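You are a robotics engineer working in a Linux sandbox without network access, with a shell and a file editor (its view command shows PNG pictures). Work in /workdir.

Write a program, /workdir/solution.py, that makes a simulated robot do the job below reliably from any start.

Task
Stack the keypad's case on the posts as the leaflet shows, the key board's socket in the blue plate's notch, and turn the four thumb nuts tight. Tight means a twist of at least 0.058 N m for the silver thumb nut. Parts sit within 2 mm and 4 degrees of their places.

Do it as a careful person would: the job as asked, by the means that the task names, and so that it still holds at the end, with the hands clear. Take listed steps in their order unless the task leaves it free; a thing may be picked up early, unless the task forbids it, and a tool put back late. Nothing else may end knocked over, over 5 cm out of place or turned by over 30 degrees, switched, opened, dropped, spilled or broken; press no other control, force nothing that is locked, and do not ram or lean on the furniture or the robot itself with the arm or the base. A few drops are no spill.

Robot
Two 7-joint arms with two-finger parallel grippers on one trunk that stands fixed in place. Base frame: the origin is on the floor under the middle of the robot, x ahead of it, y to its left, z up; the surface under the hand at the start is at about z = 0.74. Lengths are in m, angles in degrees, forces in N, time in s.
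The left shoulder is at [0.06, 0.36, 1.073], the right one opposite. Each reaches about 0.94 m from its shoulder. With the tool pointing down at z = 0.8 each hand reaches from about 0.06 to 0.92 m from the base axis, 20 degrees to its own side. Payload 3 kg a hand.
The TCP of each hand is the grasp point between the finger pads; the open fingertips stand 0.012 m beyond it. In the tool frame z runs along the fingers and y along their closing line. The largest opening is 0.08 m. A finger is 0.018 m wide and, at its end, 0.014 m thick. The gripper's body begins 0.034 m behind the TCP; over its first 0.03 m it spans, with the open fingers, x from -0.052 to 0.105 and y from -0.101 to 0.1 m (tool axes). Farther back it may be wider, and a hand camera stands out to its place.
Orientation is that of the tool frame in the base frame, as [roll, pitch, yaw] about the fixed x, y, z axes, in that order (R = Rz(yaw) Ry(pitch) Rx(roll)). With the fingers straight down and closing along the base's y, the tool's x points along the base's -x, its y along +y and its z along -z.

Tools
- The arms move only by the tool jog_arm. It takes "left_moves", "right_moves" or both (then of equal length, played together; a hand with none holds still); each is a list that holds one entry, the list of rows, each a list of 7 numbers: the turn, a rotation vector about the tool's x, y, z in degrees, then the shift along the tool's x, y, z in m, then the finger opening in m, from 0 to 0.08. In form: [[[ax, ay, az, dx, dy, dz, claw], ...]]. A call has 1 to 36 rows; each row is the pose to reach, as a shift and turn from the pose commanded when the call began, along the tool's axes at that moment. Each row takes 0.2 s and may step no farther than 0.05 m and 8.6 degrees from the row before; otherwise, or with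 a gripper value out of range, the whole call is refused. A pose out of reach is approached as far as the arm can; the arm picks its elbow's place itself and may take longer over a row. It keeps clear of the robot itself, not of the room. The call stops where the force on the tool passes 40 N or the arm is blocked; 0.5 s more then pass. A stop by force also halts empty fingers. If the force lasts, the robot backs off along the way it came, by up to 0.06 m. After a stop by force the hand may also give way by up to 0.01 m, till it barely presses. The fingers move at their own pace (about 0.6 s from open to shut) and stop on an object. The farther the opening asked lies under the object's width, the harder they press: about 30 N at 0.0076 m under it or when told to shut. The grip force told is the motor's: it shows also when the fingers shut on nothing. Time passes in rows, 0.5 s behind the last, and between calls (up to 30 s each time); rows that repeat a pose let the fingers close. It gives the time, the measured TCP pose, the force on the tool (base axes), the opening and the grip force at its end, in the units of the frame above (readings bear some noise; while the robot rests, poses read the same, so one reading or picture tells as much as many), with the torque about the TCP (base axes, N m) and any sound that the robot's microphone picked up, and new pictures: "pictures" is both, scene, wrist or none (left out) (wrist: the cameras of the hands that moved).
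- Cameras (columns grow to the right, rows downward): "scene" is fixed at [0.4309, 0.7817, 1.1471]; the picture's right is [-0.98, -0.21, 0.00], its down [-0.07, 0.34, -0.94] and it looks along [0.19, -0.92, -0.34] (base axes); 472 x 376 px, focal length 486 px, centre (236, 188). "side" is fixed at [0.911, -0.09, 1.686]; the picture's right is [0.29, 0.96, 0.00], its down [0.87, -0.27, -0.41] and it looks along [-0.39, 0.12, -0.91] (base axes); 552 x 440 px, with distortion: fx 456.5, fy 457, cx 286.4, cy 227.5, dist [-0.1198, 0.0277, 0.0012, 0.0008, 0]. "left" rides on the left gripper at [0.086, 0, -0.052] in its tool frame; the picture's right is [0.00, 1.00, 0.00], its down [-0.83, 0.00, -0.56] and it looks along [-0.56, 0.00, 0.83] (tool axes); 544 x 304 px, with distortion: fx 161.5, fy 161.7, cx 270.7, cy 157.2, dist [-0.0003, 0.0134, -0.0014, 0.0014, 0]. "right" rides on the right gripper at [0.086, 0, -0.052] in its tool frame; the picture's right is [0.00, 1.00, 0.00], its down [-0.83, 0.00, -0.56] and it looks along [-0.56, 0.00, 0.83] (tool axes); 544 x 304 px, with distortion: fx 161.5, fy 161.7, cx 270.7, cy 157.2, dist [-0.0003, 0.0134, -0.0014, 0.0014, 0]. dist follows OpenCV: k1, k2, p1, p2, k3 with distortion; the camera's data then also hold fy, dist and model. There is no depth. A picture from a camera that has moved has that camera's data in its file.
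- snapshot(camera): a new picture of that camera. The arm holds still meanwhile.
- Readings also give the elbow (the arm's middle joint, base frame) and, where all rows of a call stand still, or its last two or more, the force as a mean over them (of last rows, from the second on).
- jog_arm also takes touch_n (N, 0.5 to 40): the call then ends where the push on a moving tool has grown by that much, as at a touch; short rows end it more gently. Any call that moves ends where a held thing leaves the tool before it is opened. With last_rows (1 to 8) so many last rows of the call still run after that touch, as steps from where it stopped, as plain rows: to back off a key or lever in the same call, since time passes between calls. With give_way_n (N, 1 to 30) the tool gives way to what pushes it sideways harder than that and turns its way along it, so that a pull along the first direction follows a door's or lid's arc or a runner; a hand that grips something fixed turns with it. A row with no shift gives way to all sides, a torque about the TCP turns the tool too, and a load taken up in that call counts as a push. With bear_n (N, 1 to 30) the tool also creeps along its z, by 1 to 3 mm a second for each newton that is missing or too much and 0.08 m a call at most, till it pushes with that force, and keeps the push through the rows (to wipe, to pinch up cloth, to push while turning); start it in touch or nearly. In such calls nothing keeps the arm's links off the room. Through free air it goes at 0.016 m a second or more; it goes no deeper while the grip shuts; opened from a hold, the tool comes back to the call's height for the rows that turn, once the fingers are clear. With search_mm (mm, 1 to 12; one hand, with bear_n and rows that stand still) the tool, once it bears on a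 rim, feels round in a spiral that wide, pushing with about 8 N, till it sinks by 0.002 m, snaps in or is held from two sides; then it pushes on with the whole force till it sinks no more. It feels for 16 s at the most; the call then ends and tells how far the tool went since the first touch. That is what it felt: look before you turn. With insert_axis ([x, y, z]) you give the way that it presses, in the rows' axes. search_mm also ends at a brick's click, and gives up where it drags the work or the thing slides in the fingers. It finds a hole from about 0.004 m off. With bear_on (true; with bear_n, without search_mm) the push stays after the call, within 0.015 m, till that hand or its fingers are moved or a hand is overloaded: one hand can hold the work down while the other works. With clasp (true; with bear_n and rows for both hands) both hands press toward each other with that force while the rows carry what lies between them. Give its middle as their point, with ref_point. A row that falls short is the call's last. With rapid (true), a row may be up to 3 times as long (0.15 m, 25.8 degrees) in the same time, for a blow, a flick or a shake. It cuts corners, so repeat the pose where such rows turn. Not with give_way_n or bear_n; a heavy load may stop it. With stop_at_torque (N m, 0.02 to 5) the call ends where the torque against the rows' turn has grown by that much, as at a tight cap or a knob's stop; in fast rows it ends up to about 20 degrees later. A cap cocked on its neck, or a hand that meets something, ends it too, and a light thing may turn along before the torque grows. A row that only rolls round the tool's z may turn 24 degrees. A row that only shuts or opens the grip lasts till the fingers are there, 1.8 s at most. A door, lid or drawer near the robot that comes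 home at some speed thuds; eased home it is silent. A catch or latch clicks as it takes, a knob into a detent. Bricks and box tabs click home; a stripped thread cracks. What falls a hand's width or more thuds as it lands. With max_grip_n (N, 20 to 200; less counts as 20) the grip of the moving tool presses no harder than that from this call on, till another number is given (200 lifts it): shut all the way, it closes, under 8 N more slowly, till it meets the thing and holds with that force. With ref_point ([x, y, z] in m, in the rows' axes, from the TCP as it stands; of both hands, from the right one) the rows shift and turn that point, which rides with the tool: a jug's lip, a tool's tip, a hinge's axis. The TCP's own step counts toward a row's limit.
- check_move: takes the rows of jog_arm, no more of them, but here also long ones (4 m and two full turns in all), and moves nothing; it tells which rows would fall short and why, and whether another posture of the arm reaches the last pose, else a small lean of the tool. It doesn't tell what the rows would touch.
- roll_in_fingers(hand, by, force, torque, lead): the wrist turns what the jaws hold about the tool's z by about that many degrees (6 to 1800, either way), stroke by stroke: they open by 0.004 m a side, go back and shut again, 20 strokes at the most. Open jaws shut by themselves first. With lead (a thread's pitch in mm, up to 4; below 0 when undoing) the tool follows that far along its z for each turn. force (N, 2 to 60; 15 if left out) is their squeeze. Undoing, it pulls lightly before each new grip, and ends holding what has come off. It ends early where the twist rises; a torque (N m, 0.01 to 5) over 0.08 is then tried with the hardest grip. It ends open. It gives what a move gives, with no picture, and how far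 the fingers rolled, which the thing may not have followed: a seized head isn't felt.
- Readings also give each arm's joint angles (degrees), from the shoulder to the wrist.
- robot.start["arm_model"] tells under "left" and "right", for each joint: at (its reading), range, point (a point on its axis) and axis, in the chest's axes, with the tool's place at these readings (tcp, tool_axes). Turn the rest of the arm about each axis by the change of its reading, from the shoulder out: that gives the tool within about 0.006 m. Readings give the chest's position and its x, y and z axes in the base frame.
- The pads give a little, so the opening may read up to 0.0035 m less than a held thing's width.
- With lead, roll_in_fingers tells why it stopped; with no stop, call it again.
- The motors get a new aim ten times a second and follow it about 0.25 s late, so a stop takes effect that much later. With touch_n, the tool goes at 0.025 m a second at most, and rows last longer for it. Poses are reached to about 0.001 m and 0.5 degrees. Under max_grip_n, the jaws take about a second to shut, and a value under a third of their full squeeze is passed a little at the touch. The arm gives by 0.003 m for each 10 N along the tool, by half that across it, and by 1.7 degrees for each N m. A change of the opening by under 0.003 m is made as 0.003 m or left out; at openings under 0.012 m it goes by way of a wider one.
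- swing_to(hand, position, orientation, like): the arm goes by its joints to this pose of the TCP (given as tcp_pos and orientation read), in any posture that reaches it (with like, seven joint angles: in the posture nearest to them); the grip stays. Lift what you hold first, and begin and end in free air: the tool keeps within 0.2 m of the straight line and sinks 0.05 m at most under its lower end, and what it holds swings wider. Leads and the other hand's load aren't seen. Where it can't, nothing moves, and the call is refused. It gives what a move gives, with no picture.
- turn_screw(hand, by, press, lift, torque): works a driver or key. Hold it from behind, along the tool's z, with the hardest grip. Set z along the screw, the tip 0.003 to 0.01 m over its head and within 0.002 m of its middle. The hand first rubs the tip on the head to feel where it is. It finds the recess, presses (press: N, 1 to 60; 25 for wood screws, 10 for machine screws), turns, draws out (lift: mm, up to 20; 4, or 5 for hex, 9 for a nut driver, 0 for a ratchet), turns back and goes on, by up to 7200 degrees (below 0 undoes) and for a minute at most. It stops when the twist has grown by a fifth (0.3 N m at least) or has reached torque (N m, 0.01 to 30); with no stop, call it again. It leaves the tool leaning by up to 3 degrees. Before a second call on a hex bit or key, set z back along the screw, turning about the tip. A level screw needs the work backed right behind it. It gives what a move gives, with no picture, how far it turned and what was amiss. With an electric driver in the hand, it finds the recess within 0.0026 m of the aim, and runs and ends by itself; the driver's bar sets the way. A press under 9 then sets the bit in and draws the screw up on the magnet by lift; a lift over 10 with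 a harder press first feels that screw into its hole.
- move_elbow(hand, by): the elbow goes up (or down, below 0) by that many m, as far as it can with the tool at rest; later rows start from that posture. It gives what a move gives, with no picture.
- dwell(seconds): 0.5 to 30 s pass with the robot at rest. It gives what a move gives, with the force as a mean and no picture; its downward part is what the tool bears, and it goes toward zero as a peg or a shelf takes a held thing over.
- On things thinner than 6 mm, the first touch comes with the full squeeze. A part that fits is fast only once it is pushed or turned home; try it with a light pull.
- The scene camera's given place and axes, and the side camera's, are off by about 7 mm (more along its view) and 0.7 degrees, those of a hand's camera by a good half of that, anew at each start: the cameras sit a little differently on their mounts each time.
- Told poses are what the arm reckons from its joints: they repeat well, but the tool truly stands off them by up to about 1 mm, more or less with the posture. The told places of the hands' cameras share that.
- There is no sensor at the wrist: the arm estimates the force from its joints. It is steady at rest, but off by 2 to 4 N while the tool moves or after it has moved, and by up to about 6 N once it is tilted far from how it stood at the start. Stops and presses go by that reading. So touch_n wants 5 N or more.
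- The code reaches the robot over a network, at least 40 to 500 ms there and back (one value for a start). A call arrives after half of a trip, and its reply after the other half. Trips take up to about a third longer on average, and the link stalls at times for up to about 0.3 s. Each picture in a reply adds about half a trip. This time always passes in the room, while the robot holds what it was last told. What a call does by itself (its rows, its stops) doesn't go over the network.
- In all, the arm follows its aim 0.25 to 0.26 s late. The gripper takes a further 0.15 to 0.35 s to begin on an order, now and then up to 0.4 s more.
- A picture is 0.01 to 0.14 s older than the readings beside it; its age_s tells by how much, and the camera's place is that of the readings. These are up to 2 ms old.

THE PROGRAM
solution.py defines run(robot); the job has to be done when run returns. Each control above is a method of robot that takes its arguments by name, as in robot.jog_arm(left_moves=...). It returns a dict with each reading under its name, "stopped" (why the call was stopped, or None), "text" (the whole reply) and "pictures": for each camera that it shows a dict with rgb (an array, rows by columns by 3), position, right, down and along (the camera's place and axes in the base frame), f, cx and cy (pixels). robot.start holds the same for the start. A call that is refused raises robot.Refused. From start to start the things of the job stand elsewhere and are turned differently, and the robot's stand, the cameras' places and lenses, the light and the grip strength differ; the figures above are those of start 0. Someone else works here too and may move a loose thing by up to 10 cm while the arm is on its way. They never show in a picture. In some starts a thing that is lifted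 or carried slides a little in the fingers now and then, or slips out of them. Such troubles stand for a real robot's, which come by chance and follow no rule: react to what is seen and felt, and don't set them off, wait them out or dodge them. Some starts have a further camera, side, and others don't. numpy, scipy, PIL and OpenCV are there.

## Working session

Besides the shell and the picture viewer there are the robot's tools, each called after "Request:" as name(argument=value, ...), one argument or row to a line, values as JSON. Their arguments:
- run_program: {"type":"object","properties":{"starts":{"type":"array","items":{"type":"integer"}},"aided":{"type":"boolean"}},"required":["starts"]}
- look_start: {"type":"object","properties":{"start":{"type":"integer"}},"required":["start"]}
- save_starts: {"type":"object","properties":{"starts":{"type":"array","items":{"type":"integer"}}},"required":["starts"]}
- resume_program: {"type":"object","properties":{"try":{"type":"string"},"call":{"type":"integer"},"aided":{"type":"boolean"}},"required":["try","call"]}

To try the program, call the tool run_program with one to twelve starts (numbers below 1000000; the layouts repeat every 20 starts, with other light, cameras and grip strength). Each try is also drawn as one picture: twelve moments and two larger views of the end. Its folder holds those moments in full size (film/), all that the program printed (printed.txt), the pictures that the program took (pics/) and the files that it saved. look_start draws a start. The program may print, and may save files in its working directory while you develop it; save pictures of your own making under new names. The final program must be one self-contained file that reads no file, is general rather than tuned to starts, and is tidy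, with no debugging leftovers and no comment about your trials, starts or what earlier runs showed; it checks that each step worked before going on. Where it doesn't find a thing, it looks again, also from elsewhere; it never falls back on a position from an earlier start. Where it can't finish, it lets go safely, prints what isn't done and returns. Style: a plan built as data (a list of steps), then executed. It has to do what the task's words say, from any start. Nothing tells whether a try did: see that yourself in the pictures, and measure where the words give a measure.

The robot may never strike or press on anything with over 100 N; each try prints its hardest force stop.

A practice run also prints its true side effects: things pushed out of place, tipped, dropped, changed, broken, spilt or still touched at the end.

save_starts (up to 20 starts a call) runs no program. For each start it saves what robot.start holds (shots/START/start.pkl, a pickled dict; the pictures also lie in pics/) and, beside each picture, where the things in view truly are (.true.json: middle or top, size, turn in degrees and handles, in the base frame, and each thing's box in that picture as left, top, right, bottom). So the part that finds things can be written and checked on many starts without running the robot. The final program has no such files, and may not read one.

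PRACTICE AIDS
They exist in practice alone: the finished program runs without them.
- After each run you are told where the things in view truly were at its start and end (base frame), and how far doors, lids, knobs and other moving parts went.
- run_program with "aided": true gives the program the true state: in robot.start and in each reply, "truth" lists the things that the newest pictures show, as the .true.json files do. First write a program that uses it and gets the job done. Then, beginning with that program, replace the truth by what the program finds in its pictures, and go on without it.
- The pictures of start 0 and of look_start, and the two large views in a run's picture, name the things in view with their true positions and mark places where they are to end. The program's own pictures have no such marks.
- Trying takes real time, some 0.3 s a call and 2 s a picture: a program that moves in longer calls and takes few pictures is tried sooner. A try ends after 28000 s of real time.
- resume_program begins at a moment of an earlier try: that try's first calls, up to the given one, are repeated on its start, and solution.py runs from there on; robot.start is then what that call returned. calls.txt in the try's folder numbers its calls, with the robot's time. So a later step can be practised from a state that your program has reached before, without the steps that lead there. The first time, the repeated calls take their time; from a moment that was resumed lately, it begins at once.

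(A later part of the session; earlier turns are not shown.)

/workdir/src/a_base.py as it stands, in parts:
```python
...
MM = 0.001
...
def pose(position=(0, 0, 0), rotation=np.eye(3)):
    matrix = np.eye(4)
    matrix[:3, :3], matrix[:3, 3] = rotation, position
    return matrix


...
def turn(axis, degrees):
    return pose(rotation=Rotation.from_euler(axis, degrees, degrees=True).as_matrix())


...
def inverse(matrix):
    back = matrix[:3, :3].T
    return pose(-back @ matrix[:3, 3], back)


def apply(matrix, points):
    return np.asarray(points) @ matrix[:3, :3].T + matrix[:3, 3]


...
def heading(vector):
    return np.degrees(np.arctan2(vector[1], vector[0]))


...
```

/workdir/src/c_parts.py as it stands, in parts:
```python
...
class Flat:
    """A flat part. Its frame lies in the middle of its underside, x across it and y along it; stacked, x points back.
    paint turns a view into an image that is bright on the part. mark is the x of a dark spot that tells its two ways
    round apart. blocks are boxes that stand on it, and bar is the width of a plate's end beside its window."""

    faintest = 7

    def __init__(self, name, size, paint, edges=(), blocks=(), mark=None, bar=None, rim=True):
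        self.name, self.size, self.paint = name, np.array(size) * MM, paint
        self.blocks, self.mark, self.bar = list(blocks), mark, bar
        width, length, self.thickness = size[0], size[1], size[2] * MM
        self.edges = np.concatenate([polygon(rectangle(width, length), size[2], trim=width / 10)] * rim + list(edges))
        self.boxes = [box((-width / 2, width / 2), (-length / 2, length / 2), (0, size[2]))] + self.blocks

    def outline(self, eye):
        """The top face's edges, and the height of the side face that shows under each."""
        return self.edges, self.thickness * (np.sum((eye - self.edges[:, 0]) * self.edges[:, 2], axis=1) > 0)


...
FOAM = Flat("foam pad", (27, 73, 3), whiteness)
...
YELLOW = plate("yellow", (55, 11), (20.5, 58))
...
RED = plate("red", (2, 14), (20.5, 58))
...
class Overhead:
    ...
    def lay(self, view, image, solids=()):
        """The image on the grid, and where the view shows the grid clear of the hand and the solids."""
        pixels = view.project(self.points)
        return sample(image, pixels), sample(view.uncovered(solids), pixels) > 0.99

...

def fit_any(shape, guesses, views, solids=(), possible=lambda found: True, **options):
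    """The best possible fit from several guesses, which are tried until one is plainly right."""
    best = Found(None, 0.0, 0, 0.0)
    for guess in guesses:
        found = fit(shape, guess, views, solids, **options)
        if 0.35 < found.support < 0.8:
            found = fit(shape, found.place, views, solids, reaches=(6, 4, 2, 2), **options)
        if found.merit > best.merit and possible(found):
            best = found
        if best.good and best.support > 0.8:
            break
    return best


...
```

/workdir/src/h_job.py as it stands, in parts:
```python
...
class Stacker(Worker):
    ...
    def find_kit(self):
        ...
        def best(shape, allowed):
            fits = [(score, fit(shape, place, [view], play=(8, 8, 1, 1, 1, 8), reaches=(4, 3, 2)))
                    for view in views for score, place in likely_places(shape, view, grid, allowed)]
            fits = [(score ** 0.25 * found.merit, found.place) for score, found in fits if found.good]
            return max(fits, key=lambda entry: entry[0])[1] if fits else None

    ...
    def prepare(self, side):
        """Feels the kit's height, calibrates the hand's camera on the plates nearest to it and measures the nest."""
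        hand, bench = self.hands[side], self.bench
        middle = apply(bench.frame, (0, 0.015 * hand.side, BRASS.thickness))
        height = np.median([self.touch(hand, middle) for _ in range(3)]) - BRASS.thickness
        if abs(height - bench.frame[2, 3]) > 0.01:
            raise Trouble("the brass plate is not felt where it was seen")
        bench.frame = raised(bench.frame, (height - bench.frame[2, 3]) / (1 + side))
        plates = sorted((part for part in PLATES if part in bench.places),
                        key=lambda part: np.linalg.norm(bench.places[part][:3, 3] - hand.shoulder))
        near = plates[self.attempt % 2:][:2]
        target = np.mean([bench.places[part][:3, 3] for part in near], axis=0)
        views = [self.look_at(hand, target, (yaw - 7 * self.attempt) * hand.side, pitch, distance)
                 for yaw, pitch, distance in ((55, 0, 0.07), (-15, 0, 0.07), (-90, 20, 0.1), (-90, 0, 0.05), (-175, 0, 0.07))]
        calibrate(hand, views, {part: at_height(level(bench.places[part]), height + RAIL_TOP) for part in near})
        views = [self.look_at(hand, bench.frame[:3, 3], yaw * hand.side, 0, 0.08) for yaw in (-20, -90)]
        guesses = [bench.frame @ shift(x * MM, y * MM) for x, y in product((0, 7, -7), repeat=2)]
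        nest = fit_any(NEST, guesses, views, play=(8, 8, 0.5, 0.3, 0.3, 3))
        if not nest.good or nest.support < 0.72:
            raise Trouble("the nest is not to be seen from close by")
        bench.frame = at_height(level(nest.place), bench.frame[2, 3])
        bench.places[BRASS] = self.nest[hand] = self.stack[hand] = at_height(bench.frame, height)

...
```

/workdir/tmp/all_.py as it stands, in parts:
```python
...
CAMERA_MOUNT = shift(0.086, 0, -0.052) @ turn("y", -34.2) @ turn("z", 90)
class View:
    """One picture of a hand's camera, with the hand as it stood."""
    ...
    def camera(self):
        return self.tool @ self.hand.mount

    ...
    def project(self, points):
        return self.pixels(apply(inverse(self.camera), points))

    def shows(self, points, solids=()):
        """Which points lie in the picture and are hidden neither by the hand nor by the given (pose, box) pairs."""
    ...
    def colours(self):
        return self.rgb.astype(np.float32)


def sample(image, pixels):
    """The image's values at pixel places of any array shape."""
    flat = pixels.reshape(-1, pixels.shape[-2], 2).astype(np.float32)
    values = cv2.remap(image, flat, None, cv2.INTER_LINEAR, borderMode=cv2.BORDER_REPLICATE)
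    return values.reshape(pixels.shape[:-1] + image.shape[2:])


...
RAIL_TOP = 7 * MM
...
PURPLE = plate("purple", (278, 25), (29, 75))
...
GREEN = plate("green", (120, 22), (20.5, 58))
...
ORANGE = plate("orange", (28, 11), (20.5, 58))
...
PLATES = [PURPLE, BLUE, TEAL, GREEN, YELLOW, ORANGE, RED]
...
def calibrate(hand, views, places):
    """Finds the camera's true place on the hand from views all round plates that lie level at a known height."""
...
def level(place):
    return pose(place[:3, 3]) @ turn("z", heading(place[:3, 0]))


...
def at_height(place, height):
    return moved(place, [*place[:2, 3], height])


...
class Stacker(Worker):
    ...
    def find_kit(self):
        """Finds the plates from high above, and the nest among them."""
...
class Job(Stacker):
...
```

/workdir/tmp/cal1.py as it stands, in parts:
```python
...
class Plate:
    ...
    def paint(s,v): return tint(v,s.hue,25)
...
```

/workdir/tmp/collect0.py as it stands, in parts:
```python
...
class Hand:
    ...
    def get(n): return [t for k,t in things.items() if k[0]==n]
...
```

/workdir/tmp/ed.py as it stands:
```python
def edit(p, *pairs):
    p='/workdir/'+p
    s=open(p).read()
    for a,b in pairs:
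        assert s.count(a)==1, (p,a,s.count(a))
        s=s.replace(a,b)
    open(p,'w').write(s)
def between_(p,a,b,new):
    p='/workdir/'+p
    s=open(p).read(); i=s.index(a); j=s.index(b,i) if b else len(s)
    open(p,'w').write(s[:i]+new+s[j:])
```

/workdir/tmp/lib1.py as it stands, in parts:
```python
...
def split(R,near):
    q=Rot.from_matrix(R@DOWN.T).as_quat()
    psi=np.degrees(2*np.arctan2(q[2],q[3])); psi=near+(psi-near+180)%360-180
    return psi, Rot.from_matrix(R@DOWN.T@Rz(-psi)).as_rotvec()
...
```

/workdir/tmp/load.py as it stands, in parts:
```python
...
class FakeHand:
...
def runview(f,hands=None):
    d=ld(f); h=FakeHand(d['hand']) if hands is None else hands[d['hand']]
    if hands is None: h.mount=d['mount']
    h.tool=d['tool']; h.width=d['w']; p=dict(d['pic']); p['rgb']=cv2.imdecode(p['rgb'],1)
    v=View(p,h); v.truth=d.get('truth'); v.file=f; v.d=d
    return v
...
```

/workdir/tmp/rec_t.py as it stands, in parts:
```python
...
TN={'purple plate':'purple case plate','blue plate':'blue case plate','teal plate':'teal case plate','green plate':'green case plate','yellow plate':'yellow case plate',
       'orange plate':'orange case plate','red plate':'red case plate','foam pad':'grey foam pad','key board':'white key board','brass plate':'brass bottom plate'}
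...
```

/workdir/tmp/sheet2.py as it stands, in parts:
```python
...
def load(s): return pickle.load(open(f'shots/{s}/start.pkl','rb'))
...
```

View /workdir/tmp/a.png

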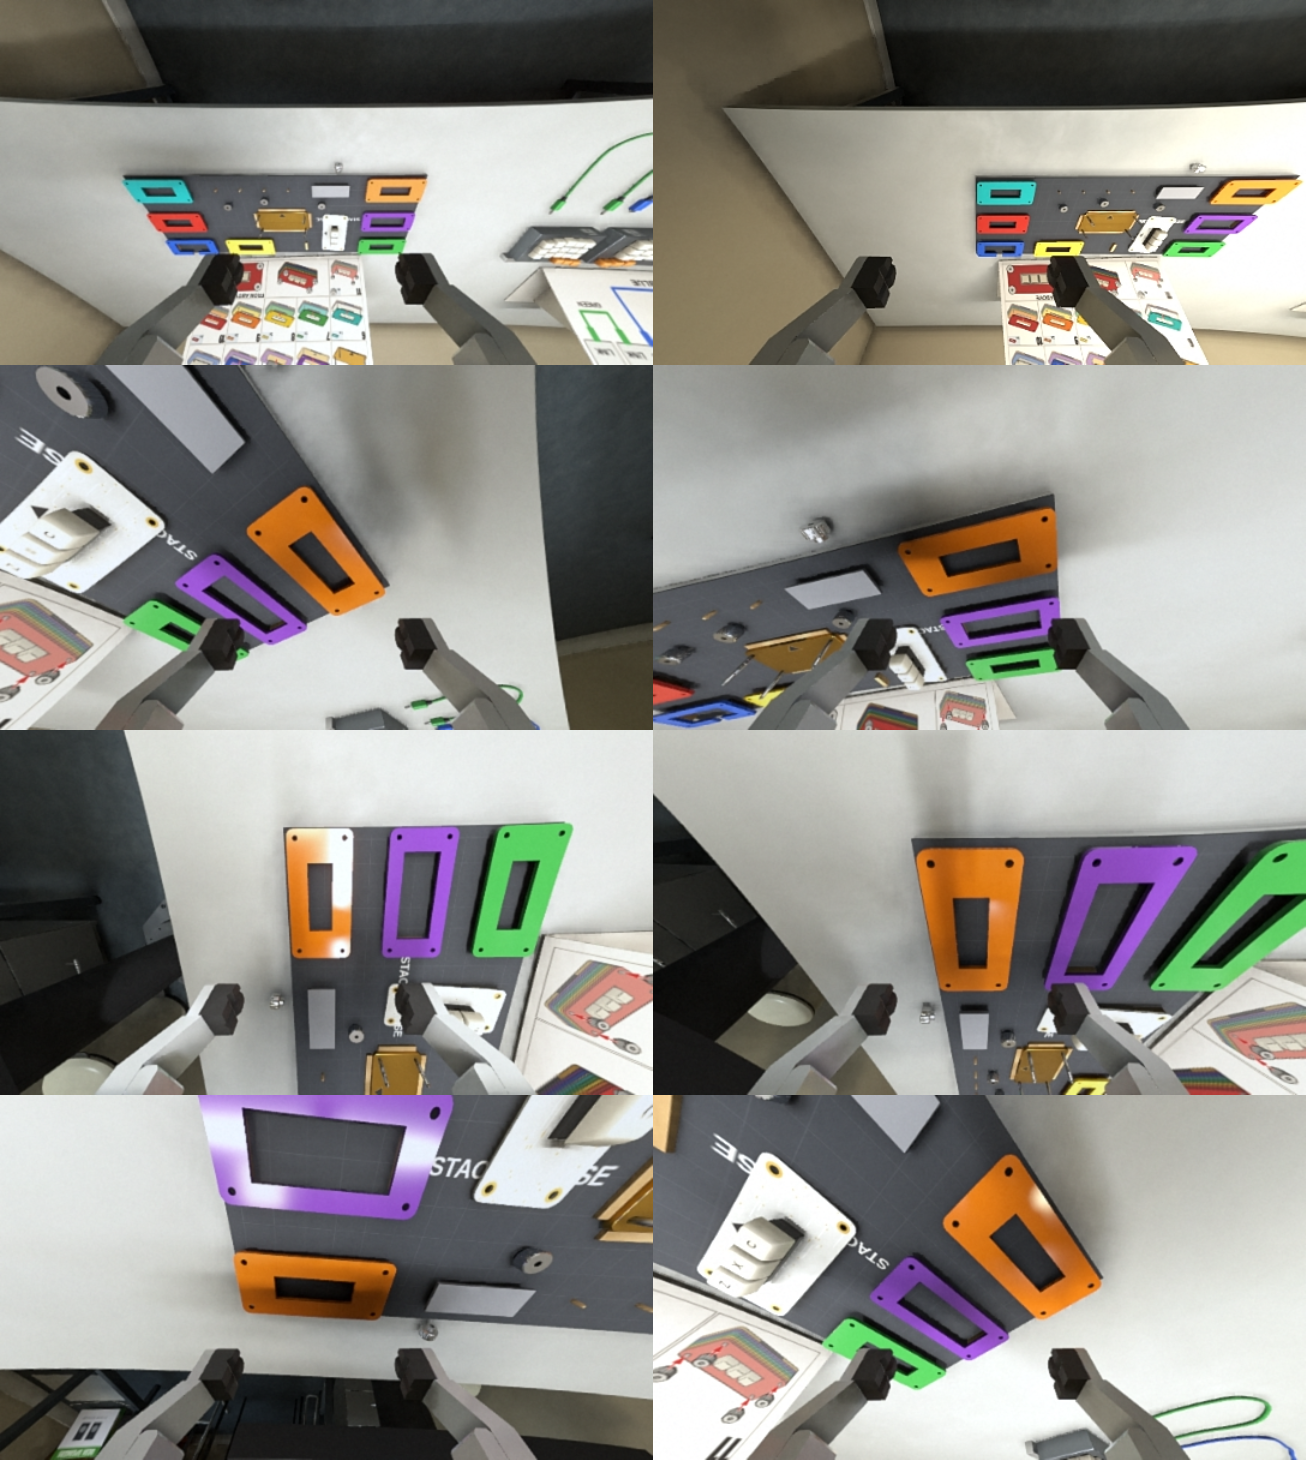

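```bash
cd /workdir/tmp; export OMP_NUM_THREADS=1; cat > c203.py <<'EOF'
from rec_t import *
import json
run='/workdir/runs/043_start203/pics/'
H={n:FakeHand(n) for n in('left','right')}
def pv(name):
    p=json.load(open(run+name+'.json')); p['rgb']=cv2.imread(run+name+'.png')[...,::-1].copy()
    h=H[name.split('_')[1]]
    axes=np.column_stack([p[a] for a in('right','down','along')])
    h.tool=pose(p['position'],Rotation.from_matrix(axes).as_matrix())@inverse(CAMERA_MOUNT); h.width=0.08
    return View(p,h)
if __name__=='__main__':
    J=Job(R)
    V={'left':pv('002_left'),'right':pv('004_right')}
    for h in J.hands:
        h.go=lambda *a:None; h.look=(lambda n:lambda:V[n])(h.name)
    J.find_kit()
    print('frame',J.bench.frame[:3,3]*1000,heading(J.bench.frame[:3,0]))
    for k,P in J.bench.places.items(): print(k.name,P[:3,3]*1000,heading(P[:3,0]).round(1))
    _al=align
    import load
    def al2(*a):
        r=_al(*a); print('   align',r[0][:3]*1000,np.degrees(r[0][3:6]),r[0][6:]*1000,round(r[1],2),r[2]); return r
    load.align=al2; calibrate.__globals__['align']=al2
    names=sorted(f.split('/')[-1][:-4] for f in glob.glob(run+'*_left.png'))[2:]
    true={ORANGE:(.634,.331),PURPLE:(.718,.331),GREEN:(.802,.331)}
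    for a in range(7):
        views=[pv(n) for n in names[5*a:5*a+5]]
        near=[ORANGE,PURPLE,GREEN][a%2:][:2]
        print(a,[ (v.tool[:3,3]*1000).round() for v in views])
        for hgt in (0.7503,):
            for P in ({p:at_height(level(J.bench.places[p]),hgt+RAIL_TOP) for p in near},{p:pose((*true[p],hgt+RAIL_TOP)) for p in near}):
                H['left'].mount=CAMERA_MOUNT
                try: calibrate(H['left'],views,P)
                except Trouble as e: pass
EOF
python3 c203.py
```

```text
frame [717.32  89.94 750.  ] 0.13000820644225036
purple plate [720.76 324.91 757.05] -0.2
blue plate [ 806.51 -137.02  757.33] 0.2
teal plate [ 636.17 -136.6   757.6 ] 0.2
green plate [804.17 325.   757.04] 0.0
yellow plate [636.59 326.6  757.04] -0.2
orange plate [631.47 325.38 756.82] -0.2
red plate [ 720.74 -137.09  757.48] 0.1
brass plate [717.32  89.94 750.  ] 0.1
0 [array([633., 326., 826.]), array([634., 326., 827.]), array([635., 293., 851.]), array([635., 327., 807.]), array([635., 327., 826.])]
   align [ 3.71 -0.88  1.57] [-0.34  0.    0.43] [ 2.67  5.76 -1.37 -3.06  5.77 -0.98] 0.92 1989
   align [ 3.69 -0.88  1.57] [-0.34  0.01  0.41] [ 0.16  0.13 -4.54 -0.28 -0.28 -4.24] 0.92 1989
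1 [array([680., 327., 826.]), array([680., 327., 826.]), array([675., 293., 851.]), array([679., 327., 806.]), array([679., 327., 826.])]
   align [ 3.72 -0.88  1.36] [-0.32 -0.02  0.46] [-2.72  6.15 -2.43 -2.55  5.55 -6.12] 0.93 1836
   align [ 3.67 -0.87  1.36] [-0.31  0.    0.43] [ 0.06  0.1  -5.51 -0.39 -0.37 -4.71] 0.93 1836
2 [array([635., 326., 828.]), array([634., 326., 827.]), array([627., 293., 850.]), array([635., 327., 807.]), array([635., 326., 827.])]
   align [ 3.58 -1.03  1.6 ] [-0.32  0.01  0.34] [ 2.67  5.73  0.8  -3.08  5.86  0.19] 0.92 2009
   align [ 3.51 -1.03  1.59] [-0.31  0.04  0.29] [ 0.15  0.1  -1.86 -0.3  -0.14 -2.6 ] 0.92 2009
3 [array([679., 326., 827.]), array([678., 327., 826.]), array([667., 295., 850.]), array([679., 327., 806.]), array([680., 326., 826.])]
   align [ 3.42 -0.7   1.58] [-0.23  0.09  0.24] [-2.88  6.25  1.46 -2.81  5.96 -4.  ] 0.93 1795
   align [ 3.37 -0.7   1.56] [-0.23  0.11  0.2 ] [-0.1   0.21 -1.39 -0.65  0.06 -2.41] 0.93 1795
4 [array([635., 326., 827.]), array([634., 327., 827.]), array([619., 297., 851.]), array([634., 327., 807.]), array([636., 326., 827.])]
   align [ 3.72 -0.72  1.74] [-0.25  0.    0.43] [ 2.66  5.87 -0.26 -3.07  5.83 -1.81] 0.93 2015
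   align [ 3.65 -0.73  1.74] [-0.25  0.03  0.39] [ 0.14  0.24 -2.97 -0.29 -0.18 -4.74] 0.93 2015
5 [array([679., 326., 826.]), array([679., 327., 827.]), array([659., 298., 851.]), array([680., 327., 807.]), array([679., 326., 827.])]
   align [ 2.92 -0.76  1.67] [-0.25  0.23  0.22] [-2.89  6.36  3.12 -2.82  6.16 -0.72] 0.91 1791
   align [ 2.9  -0.76  1.66] [-0.25  0.24  0.2 ] [-0.1   0.3  -0.09 -0.66  0.22  0.41] 0.91 1791
6 [array([634., 326., 826.]), array([634., 327., 827.]), array([612., 301., 851.]), array([635., 327., 807.]), array([635., 326., 827.])]
   align [ 3.77 -0.69  1.77] [-0.23 -0.02  0.31] [ 2.74  5.81  1.02 -3.16  5.95  0.71] 0.92 2031
   align [ 3.67 -0.7   1.76] [-0.23  0.01  0.25] [ 0.22  0.18 -1.27 -0.38 -0.03 -1.76] 0.92 2031
```

```bash
cd /workdir/tmp; export OMP_NUM_THREADS=1; cat > hue_t.py <<'EOF'
from rec_t import *
import os,pickle
out=[]
pts=np.array([(x,y,3) for x in(-21,21) for y in range(-40,41,8) if abs(y)>10]+[(x,y,3) for x in (-10,0,10) for y in(-47,47)])*MM
runs=sorted(r for p in sys.argv[2:] for r in glob.glob(f'/workdir/runs/{p}_start*'))
for run in runs:
    for f in sorted(glob.glob(run+'/v*.pkl'))[:75]:
        v=runview(f); T=v.truth or []
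        for P in PLATES:
            t=[t for t in T if t['name']==TN[P.name]]
            if not t or t[0].get('tilt',0)>3: continue
            t=t[0]; c=np.array(t['centre'],float)
            b=[u for u in T if u['name'].startswith('brass')]
            if abs(c[2]-0.758)>0.001 or (b and np.linalg.norm(c[:2]-b[0]['centre'][:2])<0.03) : continue
            if not b and P is PURPLE: continue
            c[2]-=0.0015
            W=apply(pose(c)@turn('z',t['yaw']+90),pts); s=v.shows(W)
            if s.mean()<0.7: continue
            col=sample(v.colours(),v.project(W[s])[None]); hsv=cv2.cvtColor(col,cv2.COLOR_RGB2HSV)[0]
            ch=hsv[:,1]*hsv[:,2]
            if np.median(ch)<25: continue
            h=(hsv[:,0]+30)%360-30
            out.append((run[-12:],f[-7:-4],v.hand.name,v.d['who'][1],P.name,np.median(h[ch>=np.median(ch)]),np.median(col[0],axis=0),np.linalg.norm(v.camera[:3,3]-c)))
pickle.dump(out,open(sys.argv[1],'wb'))
EOF
(python3 hue_t.py h1.pkl 035 039 &  python3 hue_t.py h2.pkl 037 042 021; wait); python3 - <<'EOF'
import pickle,numpy as np
np.set_printoptions(precision=0,suppress=True)
O=pickle.load(open('/workdir/tmp/h1.pkl','rb'))+pickle.load(open('/workdir/tmp/h2.pkl','rb'))
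for n in sorted({o[4] for o in O}):
    for lab,lo,hi in(('near',0,.2),('mid',.2,.3),('far',.3,2)):
        h=np.array([o[5] for o in O if o[4]==n and lo<o[7]<hi])
        if len(h): print(n,lab,len(h),np.percentile(h,[0,1,10,50,90,99,100]))
for o in sorted([o for o in O if o[4].startswith('orange')],key=lambda o:-o[5])[:15]: print(o)
for o in sorted([o for o in O if o[4].startswith('yellow')],key=lambda o:o[5])[:8]: print(o)
EOF
```

```text
blue plate near 298 [ 35. 220. 221. 222. 224. 225. 226.]
blue plate mid 232 [ 37. 219. 221. 222. 223. 224. 224.]
blue plate far 335 [220. 220. 221. 223. 224. 226. 268.]
green plate near 497 [108. 113. 116. 121. 125. 129. 133.]
green plate mid 489 [108. 110. 116. 121. 126. 129. 131.]
green plate far 458 [105. 110. 115. 120. 125. 130. 131.]
orange plate near 670 [24. 25. 27. 28. 30. 31. 35.]
orange plate mid 272 [25. 26. 28. 30. 32. 38. 45.]
orange plate far 329 [22. 26. 29. 31. 34. 43. 47.]
purple plate near 569 [262. 265. 271. 277. 283. 292. 293.]
purple plate mid 151 [262. 265. 270. 276. 282. 290. 292.]
purple plate far 195 [265. 266. 270. 277. 285. 290. 293.]
red plate near 630 [ 2.  3.  4.  5.  6. 12. 15.]
red plate mid 393 [3. 3. 4. 6. 7. 7. 8.]
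red plate far 642 [  3.   4.   5.   6.   7.   9. 280.]
teal plate near 454 [162. 165. 169. 174. 178. 182. 183.]
teal plate mid 193 [167. 168. 172. 175. 179. 183. 184.]
teal plate far 355 [166. 167. 172. 176. 179. 183. 184.]
yellow plate near 149 [44. 45. 46. 49. 52. 54. 54.]
yellow plate mid 695 [45. 46. 48. 51. 55. 60. 60.]
yellow plate far 341 [47. 47. 49. 52. 58. 60. 60.]
('/021_start72', '034', 'right', 'settle', 'orange plate', np.float32(46.713585), array([255., 218.,  77.], dtype=float32), np.float64(0.3524617690036417))
('/035_start85', '016', 'right', 'prepare', 'orange plate', np.float32(45.902695), array([255., 224., 116.], dtype=float32), np.float64(0.3457323191303366))
('/021_start72', '030', 'right', 'fetch', 'orange plate', np.float32(44.980103), array([255., 200.,  48.], dtype=float32), np.float64(0.22365130290491148))
('/021_start72', '038', 'right', 'stack_part', 'orange plate', np.float32(43.737823), array([255., 200.,  47.], dtype=float32), np.float64(0.24041582764745795))
('/021_start72', '016', 'right', 'prepare', 'orange plate', np.float32(43.491302), array([255., 203.,  64.], dtype=float32), np.float64(0.35732879387472105))
('/035_start87', '060', 'right', 'view_layer', 'orange plate', np.float32(42.803833), array([255., 210.,  91.], dtype=float32), np.float64(0.34736857766435514))
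('/035_start87', '072', 'right', 'view_layer', 'orange plate', np.float32(41.83136), array([255., 206.,  90.], dtype=float32), np.float64(0.350533991072268))
('/035_start85', '043', 'right', 'view_layer', 'orange plate', np.float32(41.460472), array([255., 214., 113.], dtype=float32), np.float64(0.34108961958414763))
('/035_start87', '016', 'right', 'prepare', 'orange plate', np.float32(41.459503), array([254., 205.,  89.], dtype=float32), np.float64(0.3506086450485179))
('/035_start87', '042', 'right', 'view_layer', 'orange plate', np.float32(39.448944), array([254., 198.,  87.], dtype=float32), np.float64(0.34623608037840775))
('/021_start68', '016', 'right', 'prepare', 'orange plate', np.float32(39.210587), array([255., 190.,  67.], dtype=float32), np.float64(0.3536742055803581))
('042_start156', '002', 'right', 'run', 'orange plate', np.float32(38.92813), array([254., 192.,  88.], dtype=float32), np.float64(0.5394655046431921))
('037_start119', '001', 'left', 'run', 'orange plate', np.float32(38.712685), array([254., 188.,  69.], dtype=float32), np.float64(0.3401896210740783))
('/021_start72', '037', 'right', 'fetch', 'orange plate', np.float32(38.43318), array([255., 185.,  41.], dtype=float32), np.float64(0.23998409653937067))
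('/035_start85', '034', 'right', 'view_layer', 'orange plate', np.float32(38.39209), array([255., 203., 107.], dtype=float32), np.float64(0.34020351729722936))
('039_start133', '024', 'right', 'survey', 'yellow plate', np.float32(44.158875), array([224., 172.,  26.], dtype=float32), np.float64(0.19576483093062982))
('037_start108', '024', 'right', 'survey', 'yellow plate', np.float32(44.952507), array([213., 166.,  24.], dtype=float32), np.float64(0.20057240287377254))
('/021_start68', '024', 'right', 'survey', 'yellow plate', np.float32(44.9561), array([215., 167.,  22.], dtype=float32), np.float64(0.19858914498695135))
('039_start122', '024', 'right', 'survey', 'yellow plate', np.float32(44.99083), array([179., 134.,  16.], dtype=float32), np.float64(0.20405644053142807))
('/021_start68', '069', 'right', 'fetch', 'yellow plate', np.float32(45.018234), array([214., 168.,  39.], dtype=float32), np.float64(0.14880821963708182))
('039_start133', '048', 'right', 'right_way_round', 'yellow plate', np.float32(45.020206), array([255., 213.,  51.], dtype=float32), np.float64(0.23468195668069922))
('039_start122', '069', 'right', 'fetch', 'yellow plate', np.float32(45.26271), array([221., 172.,  26.], dtype=float32), np.float64(0.15161773516092658))
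('039_start133', '023', 'right', 'survey', 'yellow plate', np.float32(45.284996), array([254., 216.,  68.], dtype=float32), np.float64(0.23923720965437353))
```

```bash
cd /workdir; head -14 runs/039_start124/log.txt | cut -c1-420; grep -l "force on the tool\|by force\|passed 40" runs/0[2-4]*/log.txt | head -20; awk '{print $1,$2,$4}' runs/043_start203/calls.txt | awk '{d=$2-p; p=$2; printf "%s:%s%.1f ", $1, substr($3,1,1), d} END{print ""}'; python3 - <<'EOF'
import pickle,numpy as np
O=pickle.load(open('/workdir/tmp/h1.pkl','rb'))+pickle.load(open('/workdir/tmp/h2.pkl','rb'))
for o in sorted([o for o in O if o[4].startswith('red')],key=lambda o:-o[5])[:12]: print(o[:5],round(float(o[5])),o[6].round(),round(o[7],2))
EOF
```

```text
[24s cpu8 v2]   stopped: stopped in row 1 (left hand): the force on the tool passed its limit at 40 N (the readings are from after the stop); the commanded pose is now the measured one
Trouble, trying to get the left hand ready: the left hand did not arrive: stopped in row 1 (left hand): the force on the tool passed its limit at 40 N (the readings are from after the stop); the commanded pose is now the measured one
[32s cpu8 v2] touch left 757.4 expected 756.0
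[35s cpu8 v2] touch left 756.5 expected 756.0
[38s cpu8 v2] touch left 756.2 expected 756.0
[57s cpu8 v7] calibrate left [ 1.92  2.97 -5.57] [-0.03  0.17 -0.25]
[57s cpu8 v7] elbow left [10.6, 51.3, 9.9, 77.6, -9.9, 51.9, -159.0] [0.3499, 0.2909, 1.207] None
[83s cpu9 v9] touch right 756.1 expected 756.5
[86s cpu9 v9] touch right 756.2 expected 756.5
[88s cpu9 v9] touch right 756.0 expected 756.5
[96s cpu9 v10] elbow right [25.4, 36.5, -23.5, 108.3, 21.7, 39.8, 44.0] [0.2989, -0.2832, 1.282] None
[109s cpu9 v14] calibrate right [-4.19 -4.05 -1.21] [0.63 0.18 0.29]
[147s cpu10 v24] recognise purple plate [718.26 130.83 757.79] yaw -0.2 tilt 0.9 true [718. 131. 758.] 0.0 0
[147s cpu10 v24] recognise blue plate [ 801.79 -329.46  757.42] yaw 0.3 tilt 0.4 true [ 802. -331.  758.] 0.0 0
runs/021_start73/log.txt
runs/025_start88/log.txt
runs/039_start124/log.txt
1:j1.8 2:s0.2 3:j2.2 4:s0.2 5:j11.6 6:j3.6 7:j1.5 8:j2.8 9:j1.1 10:j1.8 11:j1.1 12:j2.0 13:j1.0 14:j1.2 15:j5.1 16:j0.9 17:s0.2 18:j3.0 19:s0.2 20:j3.6 21:s0.2 22:j1.6 23:s0.2 24:j3.4 25:s0.2 26:j1.2 27:j3.3 28:j1.5 29:j2.4 30:j1.1 31:j2.0 32:j1.1 33:j1.8 34:j1.1 35:j1.1 36:j5.2 37:s0.2 38:j3.0 39:s0.2 40:j3.6 41:s0.2 42:j1.7 43:s0.2 44:j3.3 45:s0.2 46:j1.3 47:j3.5 48:j1.5 49:j2.7 50:j1.1 51:j1.8 52:j1.1 53:j1.9 54:j1.1 55:j1.1 56:j5.0 57:s0.1 58:j3.0 59:s0.2 60:j3.6 61:s0.2 62:j1.6 63:s0.2 64:j3.4 65:s0.2 66:j1.2 67:j3.8 68:j1.5 69:j2.6 70:j1.1 71:j1.7 72:j1.1 73:j2.0 74:j1.1 75:j1.1 76:j4.7 77:s0.2 78:j3.0 79:s0.3 80:j3.6 81:s0.1 82:j1.6 83:s0.3 84:j3.4 85:s0.1 86:j1.2 87:j4.0 88:j1.5 89:j2.8 90:j1.1 91:j1.9 92:j1.1 93:j1.9 94:j1.1 95:j1.1 96:j4.5 97:s0.2 98:j3.0 99:s0.2 100:j3.5 101:s0.2 102:j1.6 103:s0.2 104:j2.8 105:s0.1 106:j1.2 107:j3.6 108:j1.5 109:j2.7 110:j1.1 111:j1.9 112:j1.0 113:j2.0 114:j1.1 115:j1.1 116:j4.4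 117:s0.2 118:j3.0 119:s0.2 120:j3.6 121:s0.2 122:j1.5 123:s0.2 124:j2.8 125:s0.2 126:j1.2 127:j3.7 128:j1.5 129:j2.6 130:j1.0 131:j2.1 132:j1.1 133:j1.9 134:j1.1 135:j1.1 136:j4.1 137:s0.2 138:j3.0 139:s0.2 140:j3.8 141:s0.2 142:j1.6 143:s0.2 144:j2.8 145:s0.2 146:j1.2 
('039_start135', '032', 'left', 'stack_part', 'red plate') 280 [202. 174. 216.] 0.4
('/035_start85', '036', 'right', 'fetch', 'red plate') 15 [225. 140. 105.] 0.13
('037_start108', '036', 'right', 'fetch', 'red plate') 15 [179. 112.  96.] 0.13
('037_start112', '036', 'right', 'fetch', 'red plate') 13 [160.  91.  82.] 0.14
('035_start115', '036', 'right', 'fetch', 'red plate') 13 [164.  91.  73.] 0.13
('039_start135', '046', 'right', 'fetch', 'red plate') 12 [183.  92.  71.] 0.13
('037_start119', '038', 'right', 'fetch', 'red plate') 12 [162.  86.  65.] 0.13
('/035_start99', '036', 'right', 'fetch', 'red plate') 12 [158.  92.  69.] 0.13
('035_start103', '066', 'left', 'new', 'red plate') 12 [237. 134.  83.] 0.38
('/021_start74', '037', 'right', 'fetch', 'red plate') 12 [219. 121.  90.] 0.13
('/035_start89', '051', 'right', 'fetch', 'red plate') 11 [134.  72.  59.] 0.13
('037_start102', '036', 'right', 'fetch', 'red plate') 9 [194.  77.  54.] 0.12
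```

```bash
cd /workdir; for r in 021_start73 025_start88; do grep -B4 -A3 "force on the tool" runs/$r/log.txt | cut -c1-260 | head -24; echo; done; awk '{d=$2-p; p=$2; if (NR<22) printf "%s:%s%.1f ", $1, substr($4,1,1), d} END{print ""}' runs/039_start124/calls.txt;  awk '{d=$2-p; p=$2; if (NR<22) printf "%s:%s%.1f ", $1, substr($4,1,1), d} END{print ""}' runs/043_start204/calls.txt; grep -h "touch" runs/03[579]*/log.txt | grep " v2\] " | head -40 | cut -c1-80 | awk '{printf "%s ", $6} END{print ""}'
```

```text
[34s cpu9 v2] touch left 756.9 expected 756.0
[56s cpu9 v7] calibrate left [ 0.01 -1.18  4.69] [-0.12 -0.2   0.1 ]
[66s cpu9 v9] fit nest [618.04 -50.2  750.46] yaw -0.0 tilt 0.1 sup 0.98 n 216
[81s cpu9 v9] touch right 755.8 expected 756.8
[83s cpu9 v9]   stopped: stopped in row 6 (right hand): the force on the tool passed its limit at 40 N (the readings are from after the stop); the commanded pose is now the measured one
[84s cpu9 v9] touch right 755.5 expected 756.8
[88s cpu9 v9] touch right 755.7 expected 756.8
[110s cpu10 v14] calibrate right [ 2.57 -1.41 -0.71] [-0.11  0.03 -0.3 ]

[1074s cpu88 v104] nut_near 0.61 [583.45 -27.33 758.9 ] tilt 0 az 0 true t0 err [-0.55  0.67  0.7 ]
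[1074s cpu89 v104] elbow right [21.6, 41.5, 8.6, 98.7, 5.9, 51.1, -140.4] [0.307, -0.2489, 1.256] None
[1086s cpu89 v104] pick thumb nut right width 15.0 at [583.45 -27.33 758.9 ] yaw 0.0 tilt 0.0 pinch [-0.  -0.  12.5] yaw 80 lean [0. 0.] goal [646.39  50.01 789.9 ] yaw 10.2 tilt 0.0
[1093s cpu89 v104] feel short 5.6 z 804.9 F [ 0.8 -0.6  1.1]
[1096s cpu89 v104]   stopped: stopped in row 3 (right hand): the force on the tool passed its limit at 40 N (the readings are from after the stop); the commanded pose is now the measured one
[1096s cpu89 v104] feel short 8.3 z 807.5 F [ 0.7 -0.6  0.8]
Trouble, trying to put on nut 3 and turn it tight: the thumb nut has left the fingers
[1113s cpu89 v104] touch left 795.3 expected 794.8

1:j1.6 2:s0.2 3:j1.7 4:s0.2 5:j10.9 6:j3.9 7:j1.4 8:j2.7 9:j1.3 10:j1.5 11:j1.1 12:j1.5 13:j2.6 14:j1.1 15:j2.0 16:j1.0 17:j2.0 18:j1.1 19:j1.1 20:j5.1 21:j0.8 
1:j1.1 2:s0.1 3:j1.8 4:s0.0 5:j11.0 6:j3.5 7:j1.4 8:j2.5 9:j1.2 10:j1.7 11:j0.9 12:j1.7 13:j1.0 14:j1.0 15:j5.0 16:j0.7 17:s0.1 18:j2.8 19:s0.1 20:j3.4 21:s0.0 
756.3 756.4 756.6 757.2 757.1 757.3 756.4 756.3 756.5 756.9 756.7 756.7 756.7 756.6 756.6 756.4 756.7 756.6 756.4 756.7 756.3 757.0 757.0 756.9 755.9 756.1 756.2 756.2 756.3 756.6 756.0 756.3 756.0 756.9 757.1 757.3 756.2 755.9 756.1 756.1 
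```

```bash
cd /workdir; grep -n "whiteness\|tint(\|\.paint(\|blotchiness" src/*.py; cat src/d_nuts.py
```

```text
src/b_vision.py:114:def tint(view, hue, tolerance):
src/b_vision.py:120:def whiteness(view):
src/b_vision.py:153:        self.image = shape.paint(view)
src/c_parts.py:32:    part = Flat(colour + " plate", (54, 112, 3), lambda view: tint(view, *hue),
src/c_parts.py:44:NEST = Flat("nest", (66, 124, 4), lambda view: tint(view, 38, 22), [nest_bars()], rim=False)
src/c_parts.py:47:FOAM = Flat("foam pad", (27, 73, 3), whiteness)
src/c_parts.py:50:KEY_BOARD = Flat("key board", (54, 112, 1.6), whiteness,
src/c_parts.py:99:    image, shown = grid.lay(view, shape.paint(view))
src/c_parts.py:122:        image = shape.paint(view)
src/c_parts.py:134:def blotchiness(place, views, solids):
src/h_job.py:177:                    and (part is not FOAM or blotchiness(found.place, views, hiders) < 0.18))


# ---------------------------------------------------------------- the thumb nuts

class Nut:
    """A thumb nut. Its frame lies in the middle of its head, with z pointing away from the collar."""

    name = "thumb nut"
    RADIUS, COLLAR = 8 * MM, 4.5 * MM
    TOP, FOOT = 4.3 * MM, -8.7 * MM
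    TILTS = (0, 51, 90, 180)        # it can rest on its collar, leaning, on its side and on its head
    boxes = [box((-7, 7), (-7, 7), (-4.3, 4.3)), box((-4, 4), (-4, 4), (-8.7, -4.3))]

    @classmethod
    def resting(cls, tilt, azimuth):
        """The pose of a nut that rests on a floor at the origin, its top leaning toward the azimuth."""
        up, out = np.cos(np.radians(tilt)), np.sin(np.radians(tilt))
        height = max(cls.TOP * abs(up) + cls.RADIUS * out, -cls.FOOT * up + cls.COLLAR * out)
        return shift(z=height) @ turn("z", azimuth) @ turn("y", tilt)

    @classmethod
    def outline(cls, eye):
        """The places and directions of the rims and flanks that show from the eye."""
        rims = [circle(0, 0, z / MM, radius / MM, count)[:, :2] for z, radius, count in
                ((cls.TOP, cls.RADIUS, 24), (-cls.TOP, cls.RADIUS, 16), (cls.FOOT, cls.COLLAR, 14))]
        across = unit(np.cross(UP, eye))
        flanks = [[side * radius * across + z * UP, UP] for side in (1, -1) for radius, z in
                  [(cls.RADIUS, z) for z in np.array([-3, -1, 1, 3]) * MM] + [(cls.COLLAR, z) for z in (-5.5 * MM, -7.5 * MM)]]
        edges = np.concatenate(rims + [flanks] * bool(np.hypot(*unit(eye)[:2]) > 0.4))
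        way = edges[:, None, 0] + unit(eye) * np.array([0.5, 1.5, 3, 5, 8, 12])[:, None] * MM
        bound = np.where(way[..., 2] > -cls.TOP, cls.RADIUS, cls.COLLAR) * (way[..., 2] < cls.TOP) * (way[..., 2] > cls.FOOT)
        return edges[np.all(np.hypot(way[..., 0], way[..., 1]) > bound - 0.03 * MM, axis=1)]


def grain(image):
    """For each pixel, how plainly an edge runs there, with twice the edge's angle, as two channels."""
    slopes = np.array(np.gradient(cv2.GaussianBlur(image, (0, 0), 0.7), axis=(0, 1)))
    rows, columns = np.sum(slopes ** 2, axis=-1)
    strength = rows + columns
    return np.dstack([columns - rows, 2 * np.sum(slopes[0] * slopes[1], axis=-1)]) / (
        0.5 * strength + 0.8 * cv2.GaussianBlur(strength, (0, 0), 2) + 6)[..., None]


class NutSight:
    """Rates poses of a nut against one view."""

    def __init__(self, view, solids=()):
        self.view, self.solids = view, list(solids)
        self.grain, self.grey = grain(view.colours()), view.colours().mean(axis=2)

    def rate(self, place, offsets):
        """For the pose moved by each offset: how well edges run along its outline, in its weakest direction too, and
        how dark its bore is. None if too little of it shows."""
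        view = self.view
        eye = apply(inverse(place), view.camera[:3, 3])
        edges = Nut.outline(eye)
        edges = edges[view.shows(apply(place, edges[:, 0]), self.solids)]
        if len(edges) < 15:
            return None
        pixels, ahead = (view.project(apply(place, edges[:, 0] + step)) for step in (0, edges[:, 1] * 0.1 * MM))
        moves = (view.project(place[:3, 3] + offsets) - view.project(place[:3, 3]))[:, None]
        x, y = unit(ahead - pixels).T
        agreement = np.sum(sample(self.grain, pixels + moves) * np.column_stack([y * y - x * x, -2 * x * y]), axis=2)
        weights = np.column_stack([x, y, (x + y) * 0.71, (x - y) * 0.71]) ** 6
        by_direction = agreement @ weights / (weights.sum(axis=0) + 1)
        score = (by_direction.mean(axis=1) + by_direction.min(axis=1)) / 2 * np.sqrt(len(edges) / 45)
        end, facing = Nut.TOP if eye[2] > 0 else Nut.FOOT, abs(unit(eye)[2])
        if facing > 0.3:
            rings = (apply(place, circle(0, 0, end / MM, radius, 12)[:, 0]) for radius in (0.7, 3.6))
            inner, outer = (sample(self.grey, view.project(ring) + moves) for ring in rings)
            contrast = 1 - inner.mean(axis=1) / (np.sort(outer, axis=1)[:, :2].mean(axis=1) + 1)
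            score += 0.4 * facing * (np.clip(1.8 * contrast, -0.2, 1) - 0.25)
        return score


def rate_nut(sights, place, reach, step):
    """The best score of the pose when it is moved about on its floor, and that pose."""
    steps = np.arange(-reach, reach + step / 2, step)
    offsets = np.array([(x, y, 0) for x in steps for y in steps])
    scores = [score for sight in sights if (score := sight.rate(place, offsets)) is not None]
    score = sum(scores, np.zeros(len(offsets))) / (len(scores) + 0.7)
    return score.max(), pose(offsets[score.argmax()]) @ place


def nut_near(sights, spot, reach=9 * MM):
    """The likeliest resting pose of a nut near a spot on its floor, with its score."""
    sights = [sight for sight in sights if sight.view.shows(spot[None] + 8 * MM * UP, sight.solids)[0]]
    if not sights:
        return 0.0, pose(spot)
    rated = [(*rate_nut(sights, pose(spot) @ Nut.resting(tilt, azimuth), reach, 1 * MM), tilt, azimuth)
             for tilt in Nut.TILTS for azimuth in (range(0, 360, 20) if tilt % 180 else [0])]
    refined = []
    for _, place, tilt, azimuth in sorted(rated, key=lambda entry: -entry[0])[:3]:
        for turned, lifted in product((0, -5, 5, -10, 10) if tilt % 180 else [0], (0, -0.7 * MM, 0.7 * MM)):
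            start = pose([*place[:2, 3], spot[2] + lifted]) @ Nut.resting(tilt, azimuth + turned)
            refined.append(rate_nut(sights, start, 1.5 * MM, 0.25 * MM))
    return max(refined, key=lambda entry: entry[0])


def round_spots(views, grid, allowed, solids, count):
    """The grid's points round which the views have most edges in a ring of a nut's size, best first."""
    radius = int(11 * MM / grid.step)
    rows, columns = np.mgrid[-radius:radius + 1, -radius:radius + 1] * grid.step
    squared = rows ** 2 + columns ** 2 + 1e-12
    ring = np.exp(-0.5 * ((np.sqrt(squared) - Nut.RADIUS) / (1.8 * MM)) ** 2)
    kernels = [(k * ring / squared / ring.sum()).astype(np.float32) for k in (columns ** 2 - rows ** 2, 2 * rows * columns)]
    total, weight = 0.0, 0.7
    for view in views:
        image, shown = grid.lay(view, view.colours(), solids)
        near = np.clip((0.2 / np.linalg.norm(grid.points - view.camera[:3, 3], axis=-1)) ** 3, 0, 1) * shown
        field = grain(image) * cv2.erode(shown.astype(np.float32), np.ones((3, 3)))[..., None]
        total = total + near * sum(cv2.filter2D(np.ascontiguousarray(field[..., i]), -1, kernels[i]) for i in (0, 1))
        weight = weight + near
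    score = (total / weight * allowed(grid.points)).astype(np.float32)
    return [(score[cell], grid.points[cell]) for cell in grid.peaks(score, 11 * MM, count)]
```

```bash
cd /workdir/tmp; export OMP_NUM_THREADS=1; cp -r ../src src_v1; cat > e2.py <<'EOF'
from ed import *
edit('src/b_vision.py',
('''def tint(view, hue, tolerance):
    """How strongly each pixel has a hue, in grey levels."""
    hsv = cv2.cvtColor(view.colours(), cv2.COLOR_RGB2HSV)''','''def tint(colours, hue, tolerance):
    """How strongly each pixel has a hue, in grey levels."""
    hsv = cv2.cvtColor(colours, cv2.COLOR_RGB2HSV)'''),
('''def whiteness(view):
    return view.colours().min(axis=2)''','''def whiteness(colours):
    return colours.min(axis=2)'''),
("self.image = shape.paint(view)","self.image = shape.paint(view.colours())"))
edit('src/c_parts.py',
("paint turns a view into an image that is bright on the part. mark is the x of a dark spot that tells its two ways\n    round apart.",
 "paint turns a picture into an image that is bright on the part. mark is the x of a dark spot that tells its two ways\n    round apart."),
("lambda view: tint(view, *hue)","lambda colours: tint(colours, *hue)"),
("lambda view: tint(view, 38, 22)","lambda colours: tint(colours, 38, 22)"),
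("grid.lay(view, shape.paint(view))","grid.lay(view, shape.paint(view.colours()))"),
("        image = shape.paint(view)\n","        image = shape.paint(view.colours())\n"))
between_('src/c_parts.py','def blotchiness(','def fit_any(','''def face_colours(place, spots, views, solids):
    """For each view, the colours that it shows at spots on the face of a plate or pad, given by x and y in mm."""
    points = apply(place, np.array([(x, y, 3) for x, y in spots]) * MM)
    return [sample(view.colours(), view.project(points)[None])[0][view.shows(points, solids)] for view in views]


def blotchiness(place, views, solids):
    """How far the face of a pad in this pose is from being grey and even, in the worst of the views."""
    worst = 0.0
    for colours in face_colours(place, product(np.linspace(-10, 10, 5), np.linspace(-32, 32, 13)), views, solids):
        if len(colours) > 20:
            steps = abs(np.diff(np.log(colours.mean(axis=1) + 8)))
            chroma = np.ptp(colours, axis=1) / (colours.max(axis=1) + 8)
            worst = max(worst, np.percentile(steps, 80), np.percentile(chroma, 80) / 2)
    return worst


def right_colour(part, place, views, solids=()):
    """Whether the face of a part in this pose can be its own, and is not that of a plate of a neighbouring hue.
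    Overexposed spots count little, for they turn orange into yellow."""
    if part not in PLATES:
        return part is not FOAM or blotchiness(place, views, solids) < 0.18
    spots = chain(product((-21, 21), range(-40, 41, 8)), product((-10, 0, 10), (-47, 47)))
    colours = np.concatenate(face_colours(place, spots, views, solids) + [np.zeros((1, 3), np.float32)])[None]
    weights = np.where(colours.max(axis=2) < 248, 1, 0.03)
    strengths = {other: np.sum(weights * other.paint(colours)) for other in PLATES}
    return strengths[part] >= 0.2 * max(strengths.values())


''')
edit('src/h_job.py',
("and (part is not FOAM or blotchiness(found.place, views, hiders) < 0.18))","and right_colour(part, found.place, views, hiders))"),
("for score, found in fits if found.good]","for score, found in fits\n                    if found.good and right_colour(shape, found.place, views)]"),
("near = plates[self.attempt % 2:][:2]","near = plates[self.attempt % 3:][:2]"))
EOF
python3 e2.py; python3 c203.py | head -12
cat > col_t.py <<'EOF'
from rec_t import *
import re,os
# every recorded successful recognise of a plate: the strength of its own colour against the strongest
def ratio(part,place,views):
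    spots = chain(product((-21, 21), range(-40, 41, 8)), product((-10, 0, 10), (-47, 47)))
    colours = np.concatenate(face_colours(place, spots, views, ()) + [np.zeros((1, 3), np.float32)])[None]
    weights = np.where(colours.max(axis=2) < 248, 1, 0.03)
    s = {other: np.sum(weights * other.paint(colours)) for other in PLATES}
    o=max((q for q in PLATES if q is not part),key=s.get)
    return s[part]/(s[o]+1e-9),o.name
out=[]
for run in sorted(r for p in sys.argv[1:] for r in glob.glob(f'/workdir/runs/{p}_start*')):
    for l in open(run+'/log.txt'):
        m=re.match(r'\[.* v(\d+)\] recognise (\w+ plate) \[(.*?)\] yaw (\S+) tilt (\S+)',l)
        if not m or float(m.group(5))>3: continue
        n=int(m.group(1)); part=[P for P in PLATES if P.name==m.group(2)][0]
        if part not in (RED,ORANGE,YELLOW): continue
        v=runview(f'{run}/v{n:03d}.pkl'); k=8 if v.d['who'][1]=='survey' else 2
        views=[runview(f'{run}/v{i:03d}.pkl') for i in range(n-k+1,n+1)]
        place=pose(np.array(m.group(3).split(),float)*MM)@turn('z',float(m.group(4)))
        r,o=ratio(part,place,views); out.append((round(float(r),2),run[-12:],n,part.name,o,v.d['who'][1]))
print(len(out)); [print(o) for o in sorted(out)[:10]]
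EOF
python3 col_t.py 035 037 > c1.txt & python3 col_t.py 039 021 042 > c2.txt; wait; cat c1.txt c2.txt
```

```text
frame [717.32  89.94 750.  ] 0.13000820644225036
purple plate [720.76 324.91 757.05] -0.2
blue plate [ 806.51 -137.02  757.33] 0.2
teal plate [ 636.17 -136.6   757.6 ] 0.2
green plate [804.17 325.   757.04] 0.0
yellow plate [798.35   5.97 757.  ] 0.1
orange plate [631.47 325.38 756.82] -0.2
red plate [ 720.74 -137.09  757.48] 0.1
brass plate [717.32  89.94 750.  ] 0.1
0 [array([633., 326., 826.]), array([634., 326., 827.]), array([635., 293., 851.]), array([635., 327., 807.]), array([635., 327., 826.])]
   align [ 3.71 -0.88  1.57] [-0.34  0.    0.43] [ 2.67  5.76 -1.37 -3.06  5.77 -0.98] 0.92 1989
   align [ 3.69 -0.88  1.57] [-0.34  0.01  0.41] [ 0.16  0.13 -4.54 -0.28 -0.28 -4.24] 0.92 1989
348
(9.63, '037_start108', 64, 'yellow plate', 'orange plate', 'fetch')
(10.43, '037_start102', 64, 'yellow plate', 'orange plate', 'fetch')
(11.62, '/035_start99', 81, 'red plate', 'orange plate', 'fetch')
(11.74, '037_start102', 68, 'yellow plate', 'orange plate', 'view_layer')
(11.76, '/035_start89', 103, 'red plate', 'orange plate', 'fetch')
(11.86, '037_start108', 68, 'yellow plate', 'orange plate', 'view_layer')
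(11.91, '037_start116', 82, 'red plate', 'orange plate', 'fetch')
(11.99, '/035_start98', 67, 'yellow plate', 'orange plate', 'fetch')
(12.28, '/035_start81', 80, 'red plate', 'orange plate', 'fetch')
(12.37, '037_start108', 76, 'red plate', 'orange plate', 'fetch')
313
(2.43, '039_start133', 78, 'yellow plate', 'orange plate', 'fetch')
(2.45, '039_start133', 84, 'yellow plate', 'orange plate', 'view_layer')
(2.83, '039_start133', 82, 'yellow plate', 'orange plate', 'view_layer')
(4.09, '039_start135', 83, 'yellow plate', 'orange plate', 'fetch')
(4.47, '/021_start68', 69, 'yellow plate', 'orange plate', 'fetch')
(4.81, '042_start156', 97, 'yellow plate', 'orange plate', 'view_layer')
(5.03, '042_start156', 93, 'yellow plate', 'orange plate', 'fetch')
(5.08, '/021_start68', 75, 'yellow plate', 'orange plate', 'settle')
(6.29, '039_start135', 92, 'yellow plate', 'orange plate', 'view_layer')
(6.45, '039_start122', 79, 'yellow plate', 'orange plate', 'view_layer')
```

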